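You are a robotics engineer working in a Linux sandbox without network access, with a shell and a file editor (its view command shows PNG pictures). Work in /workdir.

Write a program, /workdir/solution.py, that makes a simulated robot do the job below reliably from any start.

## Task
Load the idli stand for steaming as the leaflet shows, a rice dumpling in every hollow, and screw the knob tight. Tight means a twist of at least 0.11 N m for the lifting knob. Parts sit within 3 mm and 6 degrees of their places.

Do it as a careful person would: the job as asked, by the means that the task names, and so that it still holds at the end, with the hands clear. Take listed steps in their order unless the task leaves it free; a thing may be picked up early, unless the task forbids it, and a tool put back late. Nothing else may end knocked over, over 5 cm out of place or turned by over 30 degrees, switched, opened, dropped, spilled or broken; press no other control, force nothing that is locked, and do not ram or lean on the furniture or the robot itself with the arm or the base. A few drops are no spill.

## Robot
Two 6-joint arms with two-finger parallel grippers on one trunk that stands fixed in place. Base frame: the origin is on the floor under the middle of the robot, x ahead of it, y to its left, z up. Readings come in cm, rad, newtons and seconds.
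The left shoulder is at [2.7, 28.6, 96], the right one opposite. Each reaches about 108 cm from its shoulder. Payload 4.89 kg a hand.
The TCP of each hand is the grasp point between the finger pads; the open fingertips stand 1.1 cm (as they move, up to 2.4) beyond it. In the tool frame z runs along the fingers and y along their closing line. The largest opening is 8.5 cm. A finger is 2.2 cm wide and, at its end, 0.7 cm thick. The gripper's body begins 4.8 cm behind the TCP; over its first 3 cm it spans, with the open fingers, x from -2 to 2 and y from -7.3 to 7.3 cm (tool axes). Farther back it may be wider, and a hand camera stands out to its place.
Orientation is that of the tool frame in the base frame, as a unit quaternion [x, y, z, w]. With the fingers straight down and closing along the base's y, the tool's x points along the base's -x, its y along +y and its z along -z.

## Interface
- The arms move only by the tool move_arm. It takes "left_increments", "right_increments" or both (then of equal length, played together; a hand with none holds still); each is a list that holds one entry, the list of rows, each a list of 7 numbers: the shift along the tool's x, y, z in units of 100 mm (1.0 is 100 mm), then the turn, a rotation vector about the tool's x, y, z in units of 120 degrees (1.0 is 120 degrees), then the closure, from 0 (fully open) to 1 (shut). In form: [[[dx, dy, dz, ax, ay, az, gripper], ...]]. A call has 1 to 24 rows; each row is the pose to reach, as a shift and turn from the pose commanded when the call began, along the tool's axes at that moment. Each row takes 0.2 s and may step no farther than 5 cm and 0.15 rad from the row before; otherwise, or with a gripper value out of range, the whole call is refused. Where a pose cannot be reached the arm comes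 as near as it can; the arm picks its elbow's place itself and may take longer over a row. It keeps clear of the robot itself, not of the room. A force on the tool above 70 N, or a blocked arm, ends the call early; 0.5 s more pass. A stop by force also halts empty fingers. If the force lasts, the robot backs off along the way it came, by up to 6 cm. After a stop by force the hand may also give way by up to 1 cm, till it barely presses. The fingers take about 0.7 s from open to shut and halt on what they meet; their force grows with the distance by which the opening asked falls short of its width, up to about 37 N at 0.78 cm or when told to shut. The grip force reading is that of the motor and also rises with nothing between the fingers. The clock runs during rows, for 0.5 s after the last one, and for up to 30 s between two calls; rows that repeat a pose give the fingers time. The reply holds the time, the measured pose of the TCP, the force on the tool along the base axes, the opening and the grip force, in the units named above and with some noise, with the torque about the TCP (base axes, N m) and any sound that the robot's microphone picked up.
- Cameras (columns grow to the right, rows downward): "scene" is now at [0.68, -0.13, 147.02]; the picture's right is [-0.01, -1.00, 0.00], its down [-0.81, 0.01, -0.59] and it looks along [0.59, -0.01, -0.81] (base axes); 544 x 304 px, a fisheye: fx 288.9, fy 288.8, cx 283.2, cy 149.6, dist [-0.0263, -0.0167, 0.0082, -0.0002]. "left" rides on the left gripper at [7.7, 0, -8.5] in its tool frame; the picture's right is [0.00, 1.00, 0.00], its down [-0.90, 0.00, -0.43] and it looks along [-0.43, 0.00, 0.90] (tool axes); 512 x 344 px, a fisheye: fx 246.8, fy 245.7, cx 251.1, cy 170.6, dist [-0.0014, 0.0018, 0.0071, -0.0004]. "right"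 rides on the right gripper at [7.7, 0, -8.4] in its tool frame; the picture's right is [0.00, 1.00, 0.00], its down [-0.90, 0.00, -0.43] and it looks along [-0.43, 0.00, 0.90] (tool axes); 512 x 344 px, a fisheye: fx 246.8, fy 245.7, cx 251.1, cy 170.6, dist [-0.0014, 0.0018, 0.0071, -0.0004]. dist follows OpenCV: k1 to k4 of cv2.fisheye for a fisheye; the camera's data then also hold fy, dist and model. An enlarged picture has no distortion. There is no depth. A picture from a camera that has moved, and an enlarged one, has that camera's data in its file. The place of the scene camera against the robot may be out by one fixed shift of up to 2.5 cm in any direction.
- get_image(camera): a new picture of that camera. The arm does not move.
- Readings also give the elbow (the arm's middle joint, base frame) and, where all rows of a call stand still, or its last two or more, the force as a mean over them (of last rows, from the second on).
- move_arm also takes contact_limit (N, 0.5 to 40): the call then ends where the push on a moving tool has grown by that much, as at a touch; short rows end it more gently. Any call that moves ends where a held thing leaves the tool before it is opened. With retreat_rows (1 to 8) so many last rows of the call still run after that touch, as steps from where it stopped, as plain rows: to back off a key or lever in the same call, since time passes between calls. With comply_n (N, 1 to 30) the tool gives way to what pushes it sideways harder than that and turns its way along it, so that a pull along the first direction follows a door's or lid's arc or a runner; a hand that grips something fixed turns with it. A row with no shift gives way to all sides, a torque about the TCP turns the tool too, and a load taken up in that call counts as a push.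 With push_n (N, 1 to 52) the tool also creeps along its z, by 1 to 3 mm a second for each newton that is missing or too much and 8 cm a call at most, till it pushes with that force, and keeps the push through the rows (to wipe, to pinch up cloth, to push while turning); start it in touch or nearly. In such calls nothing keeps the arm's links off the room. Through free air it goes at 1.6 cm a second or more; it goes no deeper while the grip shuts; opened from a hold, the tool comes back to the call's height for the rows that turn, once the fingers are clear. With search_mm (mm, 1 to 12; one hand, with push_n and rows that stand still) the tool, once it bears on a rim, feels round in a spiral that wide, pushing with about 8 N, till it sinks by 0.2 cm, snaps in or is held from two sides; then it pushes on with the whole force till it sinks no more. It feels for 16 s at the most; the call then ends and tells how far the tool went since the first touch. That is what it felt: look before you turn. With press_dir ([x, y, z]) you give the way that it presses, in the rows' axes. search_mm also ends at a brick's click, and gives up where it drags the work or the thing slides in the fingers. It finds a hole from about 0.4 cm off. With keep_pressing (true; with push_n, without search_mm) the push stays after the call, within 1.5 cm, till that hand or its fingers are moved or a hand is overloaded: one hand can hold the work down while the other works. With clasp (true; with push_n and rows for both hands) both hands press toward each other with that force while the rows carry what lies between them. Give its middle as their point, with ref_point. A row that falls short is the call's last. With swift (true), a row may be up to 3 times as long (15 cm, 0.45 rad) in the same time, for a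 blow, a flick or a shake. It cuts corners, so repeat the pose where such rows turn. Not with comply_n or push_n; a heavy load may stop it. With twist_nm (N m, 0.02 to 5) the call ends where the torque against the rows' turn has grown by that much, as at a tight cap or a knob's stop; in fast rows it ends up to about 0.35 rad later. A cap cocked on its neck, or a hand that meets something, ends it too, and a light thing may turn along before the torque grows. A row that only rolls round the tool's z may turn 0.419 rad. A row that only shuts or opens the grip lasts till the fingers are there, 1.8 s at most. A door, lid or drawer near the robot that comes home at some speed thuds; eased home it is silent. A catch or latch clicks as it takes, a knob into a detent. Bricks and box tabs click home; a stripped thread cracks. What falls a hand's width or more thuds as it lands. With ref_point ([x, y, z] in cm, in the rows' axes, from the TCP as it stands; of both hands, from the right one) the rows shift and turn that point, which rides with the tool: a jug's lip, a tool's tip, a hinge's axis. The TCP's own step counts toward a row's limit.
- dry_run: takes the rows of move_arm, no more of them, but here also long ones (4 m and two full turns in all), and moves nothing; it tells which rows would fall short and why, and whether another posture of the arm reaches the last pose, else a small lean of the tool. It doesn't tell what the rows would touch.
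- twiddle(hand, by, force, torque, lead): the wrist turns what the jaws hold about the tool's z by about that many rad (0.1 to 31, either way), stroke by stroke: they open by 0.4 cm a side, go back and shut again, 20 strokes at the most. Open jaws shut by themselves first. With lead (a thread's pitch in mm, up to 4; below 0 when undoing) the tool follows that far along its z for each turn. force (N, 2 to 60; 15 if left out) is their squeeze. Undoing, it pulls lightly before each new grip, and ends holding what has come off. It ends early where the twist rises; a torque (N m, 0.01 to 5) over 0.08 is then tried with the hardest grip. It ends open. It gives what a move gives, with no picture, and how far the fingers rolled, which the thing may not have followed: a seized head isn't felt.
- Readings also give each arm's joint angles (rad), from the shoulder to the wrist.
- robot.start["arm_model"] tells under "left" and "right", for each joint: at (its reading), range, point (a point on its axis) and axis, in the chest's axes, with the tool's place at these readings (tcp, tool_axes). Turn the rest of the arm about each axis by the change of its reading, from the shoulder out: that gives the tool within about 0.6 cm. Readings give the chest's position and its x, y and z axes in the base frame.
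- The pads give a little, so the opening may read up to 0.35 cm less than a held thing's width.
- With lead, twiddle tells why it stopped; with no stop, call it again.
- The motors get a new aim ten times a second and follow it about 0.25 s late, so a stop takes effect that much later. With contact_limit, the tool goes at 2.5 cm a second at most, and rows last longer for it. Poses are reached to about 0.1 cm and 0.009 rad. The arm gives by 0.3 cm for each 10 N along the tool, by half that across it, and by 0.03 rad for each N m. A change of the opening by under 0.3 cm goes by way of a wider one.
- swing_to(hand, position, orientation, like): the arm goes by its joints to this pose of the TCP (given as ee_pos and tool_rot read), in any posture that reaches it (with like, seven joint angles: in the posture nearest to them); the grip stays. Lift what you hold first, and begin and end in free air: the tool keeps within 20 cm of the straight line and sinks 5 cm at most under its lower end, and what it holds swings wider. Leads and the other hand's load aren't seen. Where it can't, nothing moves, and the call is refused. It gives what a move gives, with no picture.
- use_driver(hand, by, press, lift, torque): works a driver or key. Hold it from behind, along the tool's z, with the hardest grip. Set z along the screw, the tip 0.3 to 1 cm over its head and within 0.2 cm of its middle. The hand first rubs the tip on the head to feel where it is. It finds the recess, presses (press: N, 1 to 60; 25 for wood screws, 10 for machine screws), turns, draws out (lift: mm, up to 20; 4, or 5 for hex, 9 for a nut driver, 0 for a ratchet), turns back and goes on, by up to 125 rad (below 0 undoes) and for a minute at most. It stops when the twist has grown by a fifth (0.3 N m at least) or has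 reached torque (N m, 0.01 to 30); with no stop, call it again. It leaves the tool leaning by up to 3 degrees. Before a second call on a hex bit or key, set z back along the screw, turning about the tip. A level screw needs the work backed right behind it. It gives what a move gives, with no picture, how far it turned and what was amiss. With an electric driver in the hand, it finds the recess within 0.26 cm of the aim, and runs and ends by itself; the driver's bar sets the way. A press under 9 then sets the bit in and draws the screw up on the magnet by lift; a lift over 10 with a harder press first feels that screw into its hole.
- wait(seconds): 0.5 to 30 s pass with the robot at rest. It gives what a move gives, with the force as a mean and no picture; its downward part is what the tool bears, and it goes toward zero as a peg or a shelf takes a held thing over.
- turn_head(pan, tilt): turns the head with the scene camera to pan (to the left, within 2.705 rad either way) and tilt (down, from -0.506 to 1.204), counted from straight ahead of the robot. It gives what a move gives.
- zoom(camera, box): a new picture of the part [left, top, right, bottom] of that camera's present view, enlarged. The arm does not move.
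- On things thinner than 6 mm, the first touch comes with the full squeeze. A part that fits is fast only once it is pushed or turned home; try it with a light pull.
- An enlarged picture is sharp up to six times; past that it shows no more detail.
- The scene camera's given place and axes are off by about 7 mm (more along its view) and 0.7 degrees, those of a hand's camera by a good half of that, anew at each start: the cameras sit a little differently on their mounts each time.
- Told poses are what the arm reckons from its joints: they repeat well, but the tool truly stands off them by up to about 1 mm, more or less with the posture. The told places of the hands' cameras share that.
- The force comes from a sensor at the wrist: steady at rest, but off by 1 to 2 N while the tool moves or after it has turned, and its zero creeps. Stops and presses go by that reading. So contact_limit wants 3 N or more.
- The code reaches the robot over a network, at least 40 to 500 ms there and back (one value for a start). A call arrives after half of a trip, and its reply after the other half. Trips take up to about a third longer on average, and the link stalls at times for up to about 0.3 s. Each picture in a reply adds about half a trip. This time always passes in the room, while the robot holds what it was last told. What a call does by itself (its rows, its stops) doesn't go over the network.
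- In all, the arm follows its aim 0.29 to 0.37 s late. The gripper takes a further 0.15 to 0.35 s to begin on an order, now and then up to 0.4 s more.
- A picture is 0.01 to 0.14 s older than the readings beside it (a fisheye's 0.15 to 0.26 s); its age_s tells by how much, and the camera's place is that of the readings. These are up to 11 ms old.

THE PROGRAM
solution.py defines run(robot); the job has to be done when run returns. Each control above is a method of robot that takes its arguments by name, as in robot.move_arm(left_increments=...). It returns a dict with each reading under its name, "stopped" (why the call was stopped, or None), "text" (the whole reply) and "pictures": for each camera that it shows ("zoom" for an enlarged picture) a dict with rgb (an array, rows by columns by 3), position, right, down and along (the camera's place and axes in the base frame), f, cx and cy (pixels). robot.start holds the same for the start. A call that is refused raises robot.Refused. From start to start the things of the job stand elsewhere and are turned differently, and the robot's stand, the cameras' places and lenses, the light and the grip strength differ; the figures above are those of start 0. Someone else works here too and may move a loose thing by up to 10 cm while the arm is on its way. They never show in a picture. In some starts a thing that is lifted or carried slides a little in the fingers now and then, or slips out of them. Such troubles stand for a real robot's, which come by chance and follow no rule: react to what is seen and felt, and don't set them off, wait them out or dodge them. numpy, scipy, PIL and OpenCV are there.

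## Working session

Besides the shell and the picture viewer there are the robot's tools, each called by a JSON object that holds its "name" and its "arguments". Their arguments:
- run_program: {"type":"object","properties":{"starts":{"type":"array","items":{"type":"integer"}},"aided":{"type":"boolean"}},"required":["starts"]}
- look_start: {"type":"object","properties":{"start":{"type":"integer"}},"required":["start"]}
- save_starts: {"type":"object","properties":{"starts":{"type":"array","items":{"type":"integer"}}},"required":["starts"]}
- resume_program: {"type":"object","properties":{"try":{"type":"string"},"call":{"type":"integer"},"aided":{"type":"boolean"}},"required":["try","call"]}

Start 0 reads:
time: 0.0
left_ee_pos: [66.54, 13.2, 98.98]
left_tool_rot: [0.0, 1.0, 0.0, 0.0]
left_wrist_force: [0.0, 0.0, 0.0]
left_ft_torque: [0.0, 0.0, 0.0]
left_grip_width: 8.52
left_grasp_force: 0.1
left_joint angles: [0.243, 0.442, 0.0, 1.421, 1.862, 1.571, 0.243]
left_elbow: [23.41, 37.0, 134.4]
right_ee_pos: [53.27, -48.46, 100.24]
right_tool_rot: [0.0, 1.0, 0.0, 0.0]
right_wrist_force: [0.0, 0.0, 0.0]
right_ft_torque: [0.0, 0.0, 0.0]
right_grip_width: 8.52
right_grasp_force: 0.2
right_joint angles: [-0.421, -0.019, 0.0, 1.957, 1.939, 1.571, -0.421]
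right_elbow: [5.49, -41.01, 138.5]
chest position: [-0.01, -0.0, 96.01]
chest axes: [[1.0, 0.0, 0.0], [0.0, 1.0, 0.0], [0.0, 0.0, 1.0]]
head pan, tilt: [-0.014, 0.941]
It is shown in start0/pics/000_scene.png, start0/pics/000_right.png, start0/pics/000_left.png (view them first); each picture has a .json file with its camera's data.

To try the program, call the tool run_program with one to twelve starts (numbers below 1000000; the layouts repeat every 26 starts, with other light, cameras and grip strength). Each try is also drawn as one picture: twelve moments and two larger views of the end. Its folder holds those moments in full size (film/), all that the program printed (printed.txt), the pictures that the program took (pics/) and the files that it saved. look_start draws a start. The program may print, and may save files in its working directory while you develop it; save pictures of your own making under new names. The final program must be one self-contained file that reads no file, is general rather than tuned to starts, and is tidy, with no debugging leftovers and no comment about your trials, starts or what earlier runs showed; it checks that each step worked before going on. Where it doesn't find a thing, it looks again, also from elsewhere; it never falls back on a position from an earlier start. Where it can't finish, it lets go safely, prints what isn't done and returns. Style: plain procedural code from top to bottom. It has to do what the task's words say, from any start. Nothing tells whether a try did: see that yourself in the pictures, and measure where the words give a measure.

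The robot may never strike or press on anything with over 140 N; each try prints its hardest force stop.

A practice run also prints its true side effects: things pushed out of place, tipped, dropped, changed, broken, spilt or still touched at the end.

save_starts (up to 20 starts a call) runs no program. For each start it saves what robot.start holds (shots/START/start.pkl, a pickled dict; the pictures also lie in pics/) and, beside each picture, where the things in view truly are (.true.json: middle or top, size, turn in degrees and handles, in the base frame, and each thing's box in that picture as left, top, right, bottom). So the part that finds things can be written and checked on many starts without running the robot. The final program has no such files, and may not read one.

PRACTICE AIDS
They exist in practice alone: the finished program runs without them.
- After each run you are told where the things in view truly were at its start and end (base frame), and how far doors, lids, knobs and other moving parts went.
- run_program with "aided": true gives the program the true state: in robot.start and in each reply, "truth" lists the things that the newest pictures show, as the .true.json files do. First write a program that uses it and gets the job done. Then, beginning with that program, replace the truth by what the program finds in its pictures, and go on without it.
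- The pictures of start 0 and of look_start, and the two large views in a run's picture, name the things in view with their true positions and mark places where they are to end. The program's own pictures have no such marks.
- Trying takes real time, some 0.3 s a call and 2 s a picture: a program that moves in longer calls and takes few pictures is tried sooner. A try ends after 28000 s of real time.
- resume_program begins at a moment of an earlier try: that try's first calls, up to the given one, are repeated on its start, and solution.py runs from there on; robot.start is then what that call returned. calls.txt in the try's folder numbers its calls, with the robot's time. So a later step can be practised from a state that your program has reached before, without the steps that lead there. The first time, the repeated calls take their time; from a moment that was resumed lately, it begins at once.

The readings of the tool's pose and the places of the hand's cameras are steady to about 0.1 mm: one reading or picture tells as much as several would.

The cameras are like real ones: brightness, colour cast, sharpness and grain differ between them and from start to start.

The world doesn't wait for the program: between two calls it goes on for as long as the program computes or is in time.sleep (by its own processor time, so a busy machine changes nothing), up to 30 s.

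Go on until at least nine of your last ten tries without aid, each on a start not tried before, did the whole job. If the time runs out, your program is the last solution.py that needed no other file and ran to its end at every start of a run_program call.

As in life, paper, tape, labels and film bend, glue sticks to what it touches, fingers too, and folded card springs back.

```bash
cd /workdir; ls -laR . | head -50; cat start0/pics/*.json; nproc; python3 -V; pip list 2>/dev/null
```

```text
.:
total 16
drwxr-xr-x  4 agent agent 4096 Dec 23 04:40 .
drwxr-xr-x 22 root  root  4096 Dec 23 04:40 ..
drwxr-xr-x  2 agent agent 4096 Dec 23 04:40 pics
drwxr-xr-x  3 agent agent 4096 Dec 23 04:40 start0

./pics:
total 8
drwxr-xr-x 2 agent agent 4096 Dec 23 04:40 .
drwxr-xr-x 4 agent agent 4096 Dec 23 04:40 ..

./start0:
total 12
drwxr-xr-x 3 agent agent 4096 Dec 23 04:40 .
drwxr-xr-x 4 agent agent 4096 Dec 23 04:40 ..
drwxr-xr-x 2 agent agent 4096 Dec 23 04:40 pics

./start0/pics:
total 760
drwxr-xr-x 2 agent agent   4096 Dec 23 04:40 .
drwxr-xr-x 3 agent agent   4096 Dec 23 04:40 ..
-rw-r--r-- 1 agent agent    268 Jan  1  1970 000_left.json
-rw-r--r-- 1 agent agent 273220 Jan  1  1970 000_left.png
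-rw-r--r-- 1 agent agent    272 Jan  1  1970 000_right.json
-rw-r--r-- 1 agent agent 219140 Jan  1  1970 000_right.png
-rw-r--r-- 1 agent agent    273 Jan  1  1970 000_scene.json
-rw-r--r-- 1 agent agent 261014 Jan  1  1970 000_scene.png
{"position": [58.87, 13.19, 107.45], "right": [0.0009, 1.0, 0.0006], "down": [0.903, -0.0011, 0.4297], "along": [0.4297, 0.0001, -0.903], "f": 246.8, "cx": 251.1, "cy": 170.6, "fy": 245.7, "dist": [-0.0014, 0.0018, 0.0071, -0.0004], "model": "fisheye", "age_s": 0.173}{"position": [45.64, -48.41, 108.74], "right": [0.0015, 1.0, 0.0002], "down": [0.9027, -0.0014, 0.4303], "along": [0.4303, -0.0005, -0.9027], "f": 246.8, "cx": 251.1, "cy": 170.6, "fy": 245.7, "dist": [-0.0014, 0.0018, 0.0071, -0.0004], "model": "fisheye", "age_s": 0.215}{"position": [0.68, -0.13, 147.02], "right": [-0.0143, -0.9999, 0.0], "down": [-0.8077, 0.0116, -0.5895], "along": [0.5894, -0.0085, -0.8078], "f": 288.9, "cx": 283.2, "cy": 149.6, "fy": 288.8, "dist": [-0.0263, -0.0167, 0.0082, -0.0002], "model": "fisheye", "age_s": 0.23}2
Python 3.13.15
```

View /workdir/start0/pics/000_scene.png

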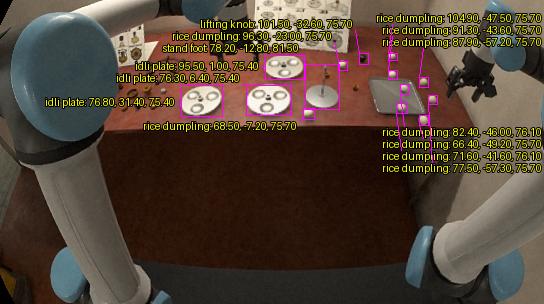

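View /workdir/start0/pics/000_right.png

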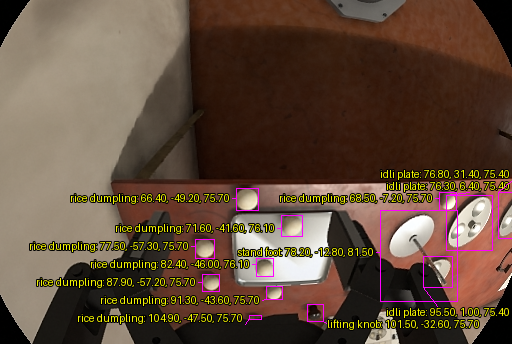

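View /workdir/start0/pics/000_left.png

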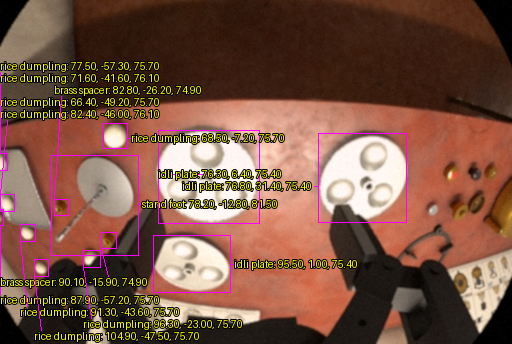

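{"name": "save_starts", "arguments": {"starts": [0,1,2,3,4,5,6,7,8,9,10,11,12]}}

```text
shots/0: start.pkl, pics/000_scene.true.json, pics/000_right.true.json, pics/000_left.true.json
shots/1: start.pkl, pics/000_scene.true.json, pics/000_right.true.json, pics/000_left.true.json
shots/2: start.pkl, pics/000_scene.true.json, pics/000_right.true.json, pics/000_left.true.json
shots/3: start.pkl, pics/000_scene.true.json, pics/000_right.true.json, pics/000_left.true.json
shots/4: start.pkl, pics/000_scene.true.json, pics/000_right.true.json, pics/000_left.true.json
shots/5: start.pkl, pics/000_scene.true.json, pics/000_right.true.json, pics/000_left.true.json
shots/6: start.pkl, pics/000_scene.true.json, pics/000_right.true.json, pics/000_left.true.json
shots/7: start.pkl, pics/000_scene.true.json, pics/000_right.true.json, pics/000_left.true.json
shots/8: start.pkl, pics/000_scene.true.json, pics/000_right.true.json, pics/000_left.true.json
shots/9: start.pkl, pics/000_scene.true.json, pics/000_right.true.json, pics/000_left.true.json
shots/10: start.pkl, pics/000_scene.true.json, pics/000_right.true.json, pics/000_left.true.json
shots/11: start.pkl, pics/000_scene.true.json, pics/000_right.true.json, pics/000_left.true.json
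shots/12: start.pkl, pics/000_scene.true.json, pics/000_right.true.json, pics/000_left.true.json
```

{"name": "look_start", "arguments": {"start": 1}}

```text
time: 0.0
left_ee_pos: [61.67, 9.58, 103.2]
left_tool_rot: [0.0, 1.0, 0.0, 0.0]
left_wrist_force: [0.0, 0.0, 0.0]
left_ft_torque: [0.0, 0.0, 0.0]
left_grip_width: 8.53
left_grasp_force: 0.1
left_joint angles: [0.318, 0.354, 0.0, 1.435, 1.789, 1.571, 0.318]
left_elbow: [19.8, 36.69, 135.91]
right_ee_pos: [57.22, -47.61, 104.77]
right_tool_rot: [0.0, 1.0, 0.0, 0.002]
right_wrist_force: [0.0, 0.0, 0.0]
right_ft_torque: [0.0, 0.0, 0.0]
right_grip_width: 8.53
right_grasp_force: 0.1
right_joint angles: [-0.372, 0.038, 0.0, 1.777, 1.819, 1.571, -0.372]
right_elbow: [7.8, -41.9, 138.53]
chest position: [0.01, 0.01, 96.01]
chest axes: [[1.0, 0.0, 0.0], [0.0, 1.0, 0.0], [0.0, 0.0, 1.0]]
head pan, tilt: [-0.272, 0.766]
pictures: runs/002_start1/pics/000_scene.png, runs/002_start1/pics/000_right.png, runs/002_start1/pics/000_left.png
```

```bash
cd /workdir; ls -R shots/0 runs; cat shots/0/pics/000_scene.true.json; echo; python3 -c "
import pickle
s=pickle.load(open('shots/0/start.pkl','rb'))
for k,v in s.items():
    if k!='pictures': print(k,':',v)
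for k,v in s['pictures'].items():
    print(k,{a:(b if a!='rgb' else b.shape) for a,b in v.items()})
"; python3 -c "
import cv2,scipy,numpy,PIL;print(cv2.__version__,scipy.__version__,numpy.__version__,PIL.__version__)
import matplotlib"; free -g
```

```text
runs:
002_start1

runs/002_start1:
pics

runs/002_start1/pics:
000_left.json
000_left.png
000_right.json
000_right.png
000_scene.json
000_scene.png

shots/0:
pics
start.pkl

shots/0/pics:
000_left.json
000_left.png
000_left.true.json
000_right.json
000_right.png
000_right.true.json
000_scene.json
000_scene.png
000_scene.true.json
{"time_s": 0.0, "things": [{"name": "stand foot", "centre": [78.2, -12.8, 81.5], "size": [12.0, 12.0, 15.1], "yaw": 0.0, "tilt": 0, "foot_top_z": [74.0, 89.1], "box": [305, 64, 339, 109]}, {"name": "idli plate", "centre": [76.3, 6.4, 75.4], "size": [15.6, 15.6, 2.8], "yaw": -96.0, "tilt": 0, "foot_top_z": [74.0, 76.8], "box": [246, 85, 291, 115]}, {"name": "rice dumpling", "centre": [68.5, -7.2, 75.7], "size": [3.6, 3.4, 3.3], "yaw": -178.0, "tilt": 0, "foot_top_z": [74.0, 77.3], "box": [303, 108, 314, 119]}, {"name": "rice dumpling", "centre": [87.9, -57.2, 75.7], "size": [3.6, 3.4, 3.3], "yaw": -89.0, "tilt": 0, "foot_top_z": [74.0, 77.3], "box": [419, 77, 428, 87]}, {"name": "rice dumpling", "centre": [91.3, -43.6, 75.7], "size": [3.6, 3.4, 3.3], "yaw": -179.0, "tilt": 1, "foot_top_z": [74.0, 77.4], "box": [388, 70, 397, 79]}, {"name": "brass spacer", "centre": [90.1, -15.9, 74.9], "size": [2.1, 2.1, 1.9], "yaw": -62.0, "tilt": 0, "foot_top_z": [74.0, 75.9]}, {"name": "idli plate", "centre": [76.8, 31.4, 75.4], "size": [15.6, 15.6, 2.8], "yaw": 23.0, "tilt": 0, "foot_top_z": [74.0, 76.8], "box": [181, 85, 222, 116]}, {"name": "rice dumpling", "centre": [96.3, -23.0, 75.7], "size": [3.6,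 3.4, 3.3], "yaw": 149.0, "tilt": 0, "foot_top_z": [74.0, 77.3], "box": [338, 61, 347, 70]}, {"name": "rice dumpling", "centre": [82.4, -46.0, 76.1], "size": [3.6, 3.4, 3.3], "yaw": 20.0, "tilt": 0, "foot_top_z": [74.4, 77.7], "box": [400, 84, 409, 94]}, {"name": "rice dumpling", "centre": [66.4, -49.2, 75.7], "size": [3.6, 3.4, 3.3], "yaw": 100.0, "tilt": 0, "foot_top_z": [74.0, 77.3], "box": [419, 115, 428, 125]}, {"name": "brass spacer", "centre": [82.8, -26.2, 74.9], "size": [2.1, 2.1, 1.9], "yaw": 144.0, "tilt": 0, "foot_top_z": [74.0, 75.9]}, {"name": "idli plate", "centre": [95.5, 1.0, 75.4], "size": [15.6, 15.6, 2.8], "yaw": -87.0, "tilt": 0, "foot_top_z": [74.0, 76.8], "box": [265, 55, 304, 79]}, {"name": "rice dumpling", "centre": [71.6, -41.6, 76.1], "size": [3.6, 3.4, 3.3], "yaw": -178.0, "tilt": 0, "foot_top_z": [74.4, 77.7], "box": [396, 103, 407, 113]}, {"name": "rice dumpling", "centre": [104.9, -47.5, 75.7], "size": [3.6, 3.4, 3.3], "yaw": 132.0, "tilt": 0, "foot_top_z": [74.0, 77.3], "box": [388, 53, 397, 60]}, {"name": "rice dumpling", "centre": [77.5, -57.3, 75.7], "size": [3.6, 3.4, 3.3], "yaw": -102.0, "tilt": 0, "foot_top_z": [74.0, 77.3], "box": [428, 95, 437, 104]}, {"name": "lifting knob", "centre": [101.5, -32.6, 75.7], "size": [3.4, 3.4, 3.5], "yaw": -138.0, "tilt": 0, "foot_top_z": [74.0, 77.5], "box": [359, 53, 368, 64]}]}
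stopped : None
text : time: 0.0
left_ee_pos: [66.54, 13.2, 98.98]
left_tool_rot: [0.0, 1.0, 0.0, 0.0]
left_wrist_force: [0.0, 0.0, 0.0]
left_ft_torque: [0.0, 0.0, 0.0]
left_grip_width: 8.52
left_grasp_force: 0.1
left_joint angles: [0.243, 0.442, 0.0, 1.421, 1.862, 1.571, 0.243]
left_elbow: [23.41, 37.0, 134.4]
right_ee_pos: [53.27, -48.46, 100.24]
right_tool_rot: [0.0, 1.0, 0.0, 0.0]
right_wrist_force: [0.0, 0.0, 0.0]
right_ft_torque: [0.0, 0.0, 0.0]
right_grip_width: 8.52
right_grasp_force: 0.2
right_joint angles: [-0.421, -0.019, 0.0, 1.957, 1.939, 1.571, -0.421]
right_elbow: [5.49, -41.01, 138.5]
chest position: [-0.01, -0.0, 96.01]
chest axes: [[1.0, 0.0, 0.0], [0.0, 1.0, 0.0], [0.0, 0.0, 1.0]]
head pan, tilt: [-0.014, 0.941]
time : 0.0
left_ee_pos : [66.54, 13.2, 98.98]
left_tool_rot : [0.0, 1.0, 0.0, 0.0]
left_wrist_force : [0.0, 0.0, 0.0]
left_ft_torque : [0.0, 0.0, 0.0]
left_grip_width : 8.52
left_grasp_force : 0.1
left_joint angles : [0.243, 0.442, 0.0, 1.421, 1.862, 1.571, 0.243]
left_elbow : [23.41, 37.0, 134.4]
right_ee_pos : [53.27, -48.46, 100.24]
right_tool_rot : [0.0, 1.0, 0.0, 0.0]
right_wrist_force : [0.0, 0.0, 0.0]
right_ft_torque : [0.0, 0.0, 0.0]
right_grip_width : 8.52
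right_grasp_force : 0.2
right_joint angles : [-0.421, -0.019, 0.0, 1.957, 1.939, 1.571, -0.421]
right_elbow : [5.49, -41.01, 138.5]
chest position : [-0.01, -0.0, 96.01]
chest axes : [[1.0, 0.0, 0.0], [0.0, 1.0, 0.0], [0.0, 0.0, 1.0]]
head pan, tilt : [-0.014, 0.941]
arm_model : {'left': {'at': [0.24295, 0.44104, 0.0, 1.42052, 1.86157, 1.57045, 0.24295], 'range': [[-2.96706, 2.96706], [-1.65806, 1.95477], [0.0, 0.0], [0.03491, 2.86234], [-1.15192, 4.76475], [-2.96706, 2.96706], [-3.05433, 3.05433]], 'point': [[6.0, 42.0, 0.0], [2.68, 28.61, 0.0], [2.68, 28.61, 0.0], [23.44, 36.95, 38.43], [59.89, 27.92, 27.19], [56.84, 15.59, 27.19], [66.54, 13.18, 17.19]], 'axis': [[0.0, 0.0, -1.0], [0.2406, 0.9706, 0.0], [0.0, 0.0, 0.0], [0.2406, 0.9706, 0.0], [-0.2406, -0.9706, 0.0], [0.9706, -0.2406, -0.0001], [0.0002, 0.0003, 1.0]], 'slides': [False, False, False, False, False, False, False], 'tcp': [66.54, 13.18, 2.99], 'tool_axes': [[-1.0, 0.0001, 0.0002], [0.0001, 1.0, -0.0003], [-0.0002, -0.0003, -1.0]]}, 'right': {'at': [-0.42045, -0.01902, 0.0, 1.95686, 1.93854, 1.57097, -0.41993], 'range': [[-2.96706, 2.96706], [-1.65806, 1.95477], [0.0, 0.0], [0.03491, 2.86234], [-1.15192, 4.76475], [-2.96706, 2.96706], [-3.05433, 3.05433]], 'point': [[6.0, -42.0, 0.0], [11.63, -29.4, 0.0], [11.63, -29.4, 0.0], [5.55, -41.03, 42.49], [38.95, -55.97, 28.43], [44.14, -44.37, 28.43], [53.27, -48.46, 18.43]], 'axis': [[0.0, 0.0, 1.0], [0.4082, 0.9129, 0.0], [0.0, 0.0, 0.0], [0.4082, 0.9129, 0.0], [-0.4082, -0.9129, 0.0], [-0.9129, 0.4082, -0.0008], [0.0006, -0.0005, -1.0]], 'slides': [False, False, False, False, False, False, False], 'tcp': [53.28, -48.47, 4.23], 'tool_axes': [[-1.0, 0.0005, -0.0006], [0.0005, 1.0, -0.0005], [0.0006, -0.0005, -1.0]]}}
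scene {'position': array([ 6.8000e-01, -1.3000e-01,  1.4702e+02]), 'right': array([-0.0143, -0.9999,  0.    ]), 'down': array([-0.8077,  0.0116, -0.5895]), 'along': array([ 0.5894, -0.0085, -0.8078]), 'f': 288.9, 'cx': 283.2, 'cy': 149.6, 'fy': 288.8, 'dist': array([-0.0263, -0.0167,  0.0082, -0.0002]), 'model': 'fisheye', 'age_s': 0.23, 'rgb': (304, 544, 3)}
right {'position': array([ 45.64, -48.41, 108.74]), 'right': array([1.5e-03, 1.0e+00, 2.0e-04]), 'down': array([ 0.9027, -0.0014,  0.4303]), 'along': array([ 4.303e-01, -5.000e-04, -9.027e-01]), 'f': 246.8, 'cx': 251.1, 'cy': 170.6, 'fy': 245.7, 'dist': array([-0.0014,  0.0018,  0.0071, -0.0004]), 'model': 'fisheye', 'age_s': 0.215, 'rgb': (344, 512, 3)}
left {'position': array([ 58.87,  13.19, 107.45]), 'right': array([9.e-04, 1.e+00, 6.e-04]), 'down': array([ 0.903 , -0.0011,  0.4297]), 'along': array([ 4.297e-01,  1.000e-04, -9.030e-01]), 'f': 246.8, 'cx': 251.1, 'cy': 170.6, 'fy': 245.7, 'dist': array([-0.0014,  0.0018,  0.0071, -0.0004]), 'model': 'fisheye', 'age_s': 0.173, 'rgb': (344, 512, 3)}
4.12.0 1.16.1 2.3.5 12.3.0
               total        used        free      shared  buff/cache   available
Mem:               3           0           3           0           0           3
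Swap:              0           0           0Traceback (most recent call last):
  File "<string>", line 3, in <module>
    import matplotlib
ModuleNotFoundError: No module named 'matplotlib'
```

View /workdir/runs/002_start1/pics/000_scene.png

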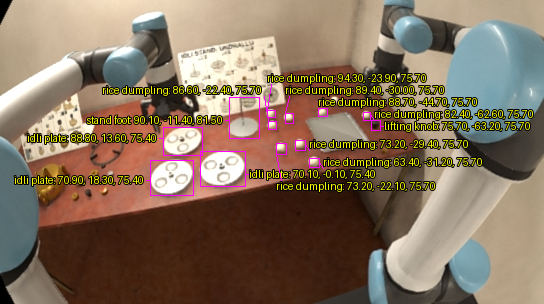

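{"name": "save_starts", "arguments": {"starts": [13,14,15,16,17,18,19,20,21,22,23,24,25]}}

```text
shots/13: start.pkl, pics/000_scene.true.json, pics/000_right.true.json, pics/000_left.true.json
shots/14: start.pkl, pics/000_scene.true.json, pics/000_right.true.json, pics/000_left.true.json
shots/15: start.pkl, pics/000_scene.true.json, pics/000_right.true.json, pics/000_left.true.json
shots/16: start.pkl, pics/000_scene.true.json, pics/000_right.true.json, pics/000_left.true.json
shots/17: start.pkl, pics/000_scene.true.json, pics/000_right.true.json, pics/000_left.true.json
shots/18: start.pkl, pics/000_scene.true.json, pics/000_right.true.json, pics/000_left.true.json
shots/19: start.pkl, pics/000_scene.true.json, pics/000_right.true.json, pics/000_left.true.json
shots/20: start.pkl, pics/000_scene.true.json, pics/000_right.true.json, pics/000_left.true.json
shots/21: start.pkl, pics/000_scene.true.json, pics/000_right.true.json, pics/000_left.true.json
shots/22: start.pkl, pics/000_scene.true.json, pics/000_right.true.json, pics/000_left.true.json
shots/23: start.pkl, pics/000_scene.true.json, pics/000_right.true.json, pics/000_left.true.json
shots/24: start.pkl, pics/000_scene.true.json, pics/000_right.true.json, pics/000_left.true.json
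shots/25: start.pkl, pics/000_scene.true.json, pics/000_right.true.json, pics/000_left.true.json
```

```bash
cd /workdir; cat > solution.py <<'EOF'
import numpy as np
def run(robot):
    r = robot.turn_head(pan=-0.1, tilt=0.6)
    print(r['text'])
    r = robot.get_image(camera='scene')
    print(r['text'])
    r = robot.zoom(camera='scene', box=[180,60,360,200])
    print(r['text'])
    print({k:(v if k!='rgb' else v.shape) for k,v in r['pictures']['zoom'].items()})
    r = robot.zoom(camera='scene', box=[230,90,320,150])
    print({k:(v if k!='rgb' else v.shape) for k,v in r['pictures']['zoom'].items()})
    r = robot.zoom(camera='left', box=[100,100,300,300])
    print({k:(v if k!='rgb' else v.shape) for k,v in r['pictures']['zoom'].items()})
    r = robot.move_arm(left_increments=[[[0,0,-0.3,0,0,0,0]]])
    print(r['text'], r['pictures'].keys(), r.keys())
EOF
```

```text
(no output)
```

{"name": "run_program", "arguments": {"starts": [0], "aided": true}}

```text
start 0: the program ran to its end; ended at 4 s after 6 calls; force stops 0; side effects: none; picture: runs/004_start0/film.png
truly, at the start (base frame, cm): stand foot middle [78.2, -12.8, 81.5], turned 0.0 degrees; idli plate middle [76.3, 6.4, 75.4], turned -96.0 degrees; rice dumpling middle [68.5, -7.2, 75.7], turned -178.0 degrees; rice dumpling middle [87.9, -57.2, 75.7], turned -89.0 degrees; rice dumpling middle [91.3, -43.6, 75.7], turned -179.0 degrees; brass spacer middle [90.1, -15.9, 74.9], turned -62.0 degrees; idli plate middle [76.8, 31.4, 75.4], turned 23.0 degrees; rice dumpling middle [96.3, -23.0, 75.7], turned 149.0 degrees; rice dumpling middle [82.4, -46.0, 76.1], turned 20.0 degrees; rice dumpling middle [66.4, -49.2, 75.7], turned 100.0 degrees; brass spacer middle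 [82.8, -26.2, 74.9], turned 144.0 degrees; idli plate middle [95.5, 1.0, 75.4], turned -87.0 degrees; rice dumpling middle [71.6, -41.6, 76.1], turned -178.0 degrees; rice dumpling middle [104.9, -47.5, 75.7], turned 132.0 degrees; rice dumpling middle [77.5, -57.3, 75.7], turned -102.0 degrees; lifting knob middle [101.5, -32.6, 75.7], turned -138.0 degrees
truly, at the end (base frame, cm): stand foot middle [78.2, -12.8, 81.5], turned 0.0 degrees; idli plate middle [76.3, 6.4, 75.4], turned -96.0 degrees; rice dumpling middle [68.5, -7.2, 75.7], turned -178.0 degrees; rice dumpling middle [87.9, -57.2, 75.7], turned -89.0 degrees; rice dumpling middle [91.3, -43.6, 75.7], turned -179.0 degrees; brass spacer middle [90.1, -15.9, 74.9], turned -62.0 degrees; idli plate middle [76.8, 31.4, 75.4], turned 23.0 degrees; rice dumpling middle [96.3, -23.0, 75.7], turned 149.0 degrees; rice dumpling middle [82.4, -46.0, 76.1], turned 20.0 degrees; rice dumpling middle [66.4, -49.2, 75.7], turned 100.0 degrees; brass spacer middle [82.8, -26.2, 74.9], turned 144.0 degrees; idli plate middle [95.5, 1.0, 75.4], turned -87.0 degrees; rice dumpling middle [71.6, -41.6, 76.1], turned -178.0 degrees; rice dumpling middle [104.9, -47.5, 75.7], turned 132.0 degrees; rice dumpling middle [77.5, -57.3, 75.7], turned -102.0 degrees; lifting knob middle [101.5, -32.6, 75.7], turned -138.0 degrees
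4]
right_tool_rot: [0.0, 1.0, 0.0, 0.0]
right_wrist_force: [0.0, -0.1, 0.1]
right_ft_torque: [0.02, -0.01, -0.01]
right_grip_width: 8.52
right_grasp_force: 0.1
right_joint angles: [-0.421, -0.019, 0.0, 1.957, 1.939, 1.571, -0.421]
right_elbow: [5.49, -41.01, 138.5]
chest position: [-0.01, -0.0, 96.01]
chest axes: [[1.0, 0.0, 0.0], [0.0, 1.0, 0.0], [0.0, 0.0, 1.0]]
head pan, tilt: [-0.098, 0.602]
taken
2.80 times; it has an f, cx and cy of its own
{'position': array([  2.91,  -1.13, 150.58]), 'right': array([-0.0982, -0.9952,  0.    ]), 'down': array([-0.5636,  0.0556, -0.8242]), 'along': array([ 0.8202, -0.0809, -0.5663]), 'f': 808.1, 'cx': 314.7, 'cy': 333.8, 'age_s': 0.232, 'rgb': (544, 544, 3)}
{'position': array([  2.91,  -1.13, 150.58]), 'right': array([-0.0982, -0.9952,  0.    ]), 'down': array([-0.5636,  0.0556, -0.8242]), 'along': array([ 0.8202, -0.0809, -0.5663]), 'f': 1703.5, 'cx': 322.2, 'cy': 451.3, 'age_s': 0.233, 'rgb': (544, 544, 3)}
{'position': array([ 58.87,  13.19, 107.45]), 'right': array([9.e-04, 1.e+00, 6.e-04]), 'down': array([ 0.903 , -0.0011,  0.4297]), 'along': array([ 4.297e-01,  1.000e-04, -9.030e-01]), 'f': 501.6, 'cx': 398.2, 'cy': 170.8, 'age_s': 0.176, 'rgb': (512, 512, 3)}
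time: 3.4
left_ee_pos: [66.51, 13.18, 102.0]
left_tool_rot: [0.0, 1.0, 0.0, 0.0]
left_wrist_force: [-0.2, -0.1, -0.3]
left_ft_torque: [0.02, -0.01, 0.0]
left_grip_width: 8.52
left_grasp_force: 0.0
left_joint angles: [0.243, 0.422, 0.0, 1.37, 1.792, 1.571, 0.243]
left_elbow: [22.71, 37.11, 134.79]
right_ee_pos: [53.26, -48.46, 100.25]
right_tool_rot: [0.0, 1.0, 0.0, 0.0]
right_wrist_force: [-0.3, -0.4, 0.2]
right_ft_torque: [0.05, -0.03, -0.01]
right_grip_width: 8.52
right_grasp_force: 0.2
right_joint angles: [-0.421, -0.019, 0.0, 1.957, 1.939, 1.571, -0.421]
right_elbow: [5.49, -41.01, 138.5]
left joints allow a turn about the tool's z of: [3.316, -2.793]
chest position: [-0.02, -0.0, 96.01]
chest axes: [[1.0, 0.0, 0.0001], [0.0, 1.0, 0.0], [-0.0001, 0.0, 1.0]]
head pan, tilt: [-0.098, 0.602] dict_keys([]) dict_keys(['stopped', 'text', 'time', 'left_ee_pos', 'left_tool_rot', 'left_wrist_force', 'left_ft_torque', 'left_grip_width', 'left_grasp_force', 'left_joint angles', 'left_elbow', 'right_ee_pos', 'right_tool_rot', 'right_wrist_force', 'right_ft_torque', 'right_grip_width', 'right_grasp_force', 'right_joint angles', 'right_elbow', "left joints allow a turn about the tool's z of", 'chest position', 'chest axes', 'head pan, tilt', 'truth', 'pictures'])
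```

```bash
cd /workdir; ls -R runs/004_start0; cat runs/004_start0/calls.txt
```

```text
runs/004_start0:
calls.txt
film
film.png
pics
printed.txt
solution.py

runs/004_start0/film:
00_0s.png
01_0s.png
02_0s.png
03_1s.png
04_1s.png
05_1s.png
06_1s.png
07_1s.png
08_1s.png
09_4s.png
10_4s.png
11_4s.png

runs/004_start0/pics:
000_left.json
000_left.png
000_right.json
000_right.png
000_scene.json
000_scene.png
002_scene.json
002_scene.png
003_zoom.json
003_zoom.png
004_zoom.json
004_zoom.png
005_zoom.json
005_zoom.png
1 1.3 s turn_head
2 1.5 s get_image
3 1.7 s zoom
4 2.0 s zoom
5 2.3 s zoom
6 3.4 s move_arm
```

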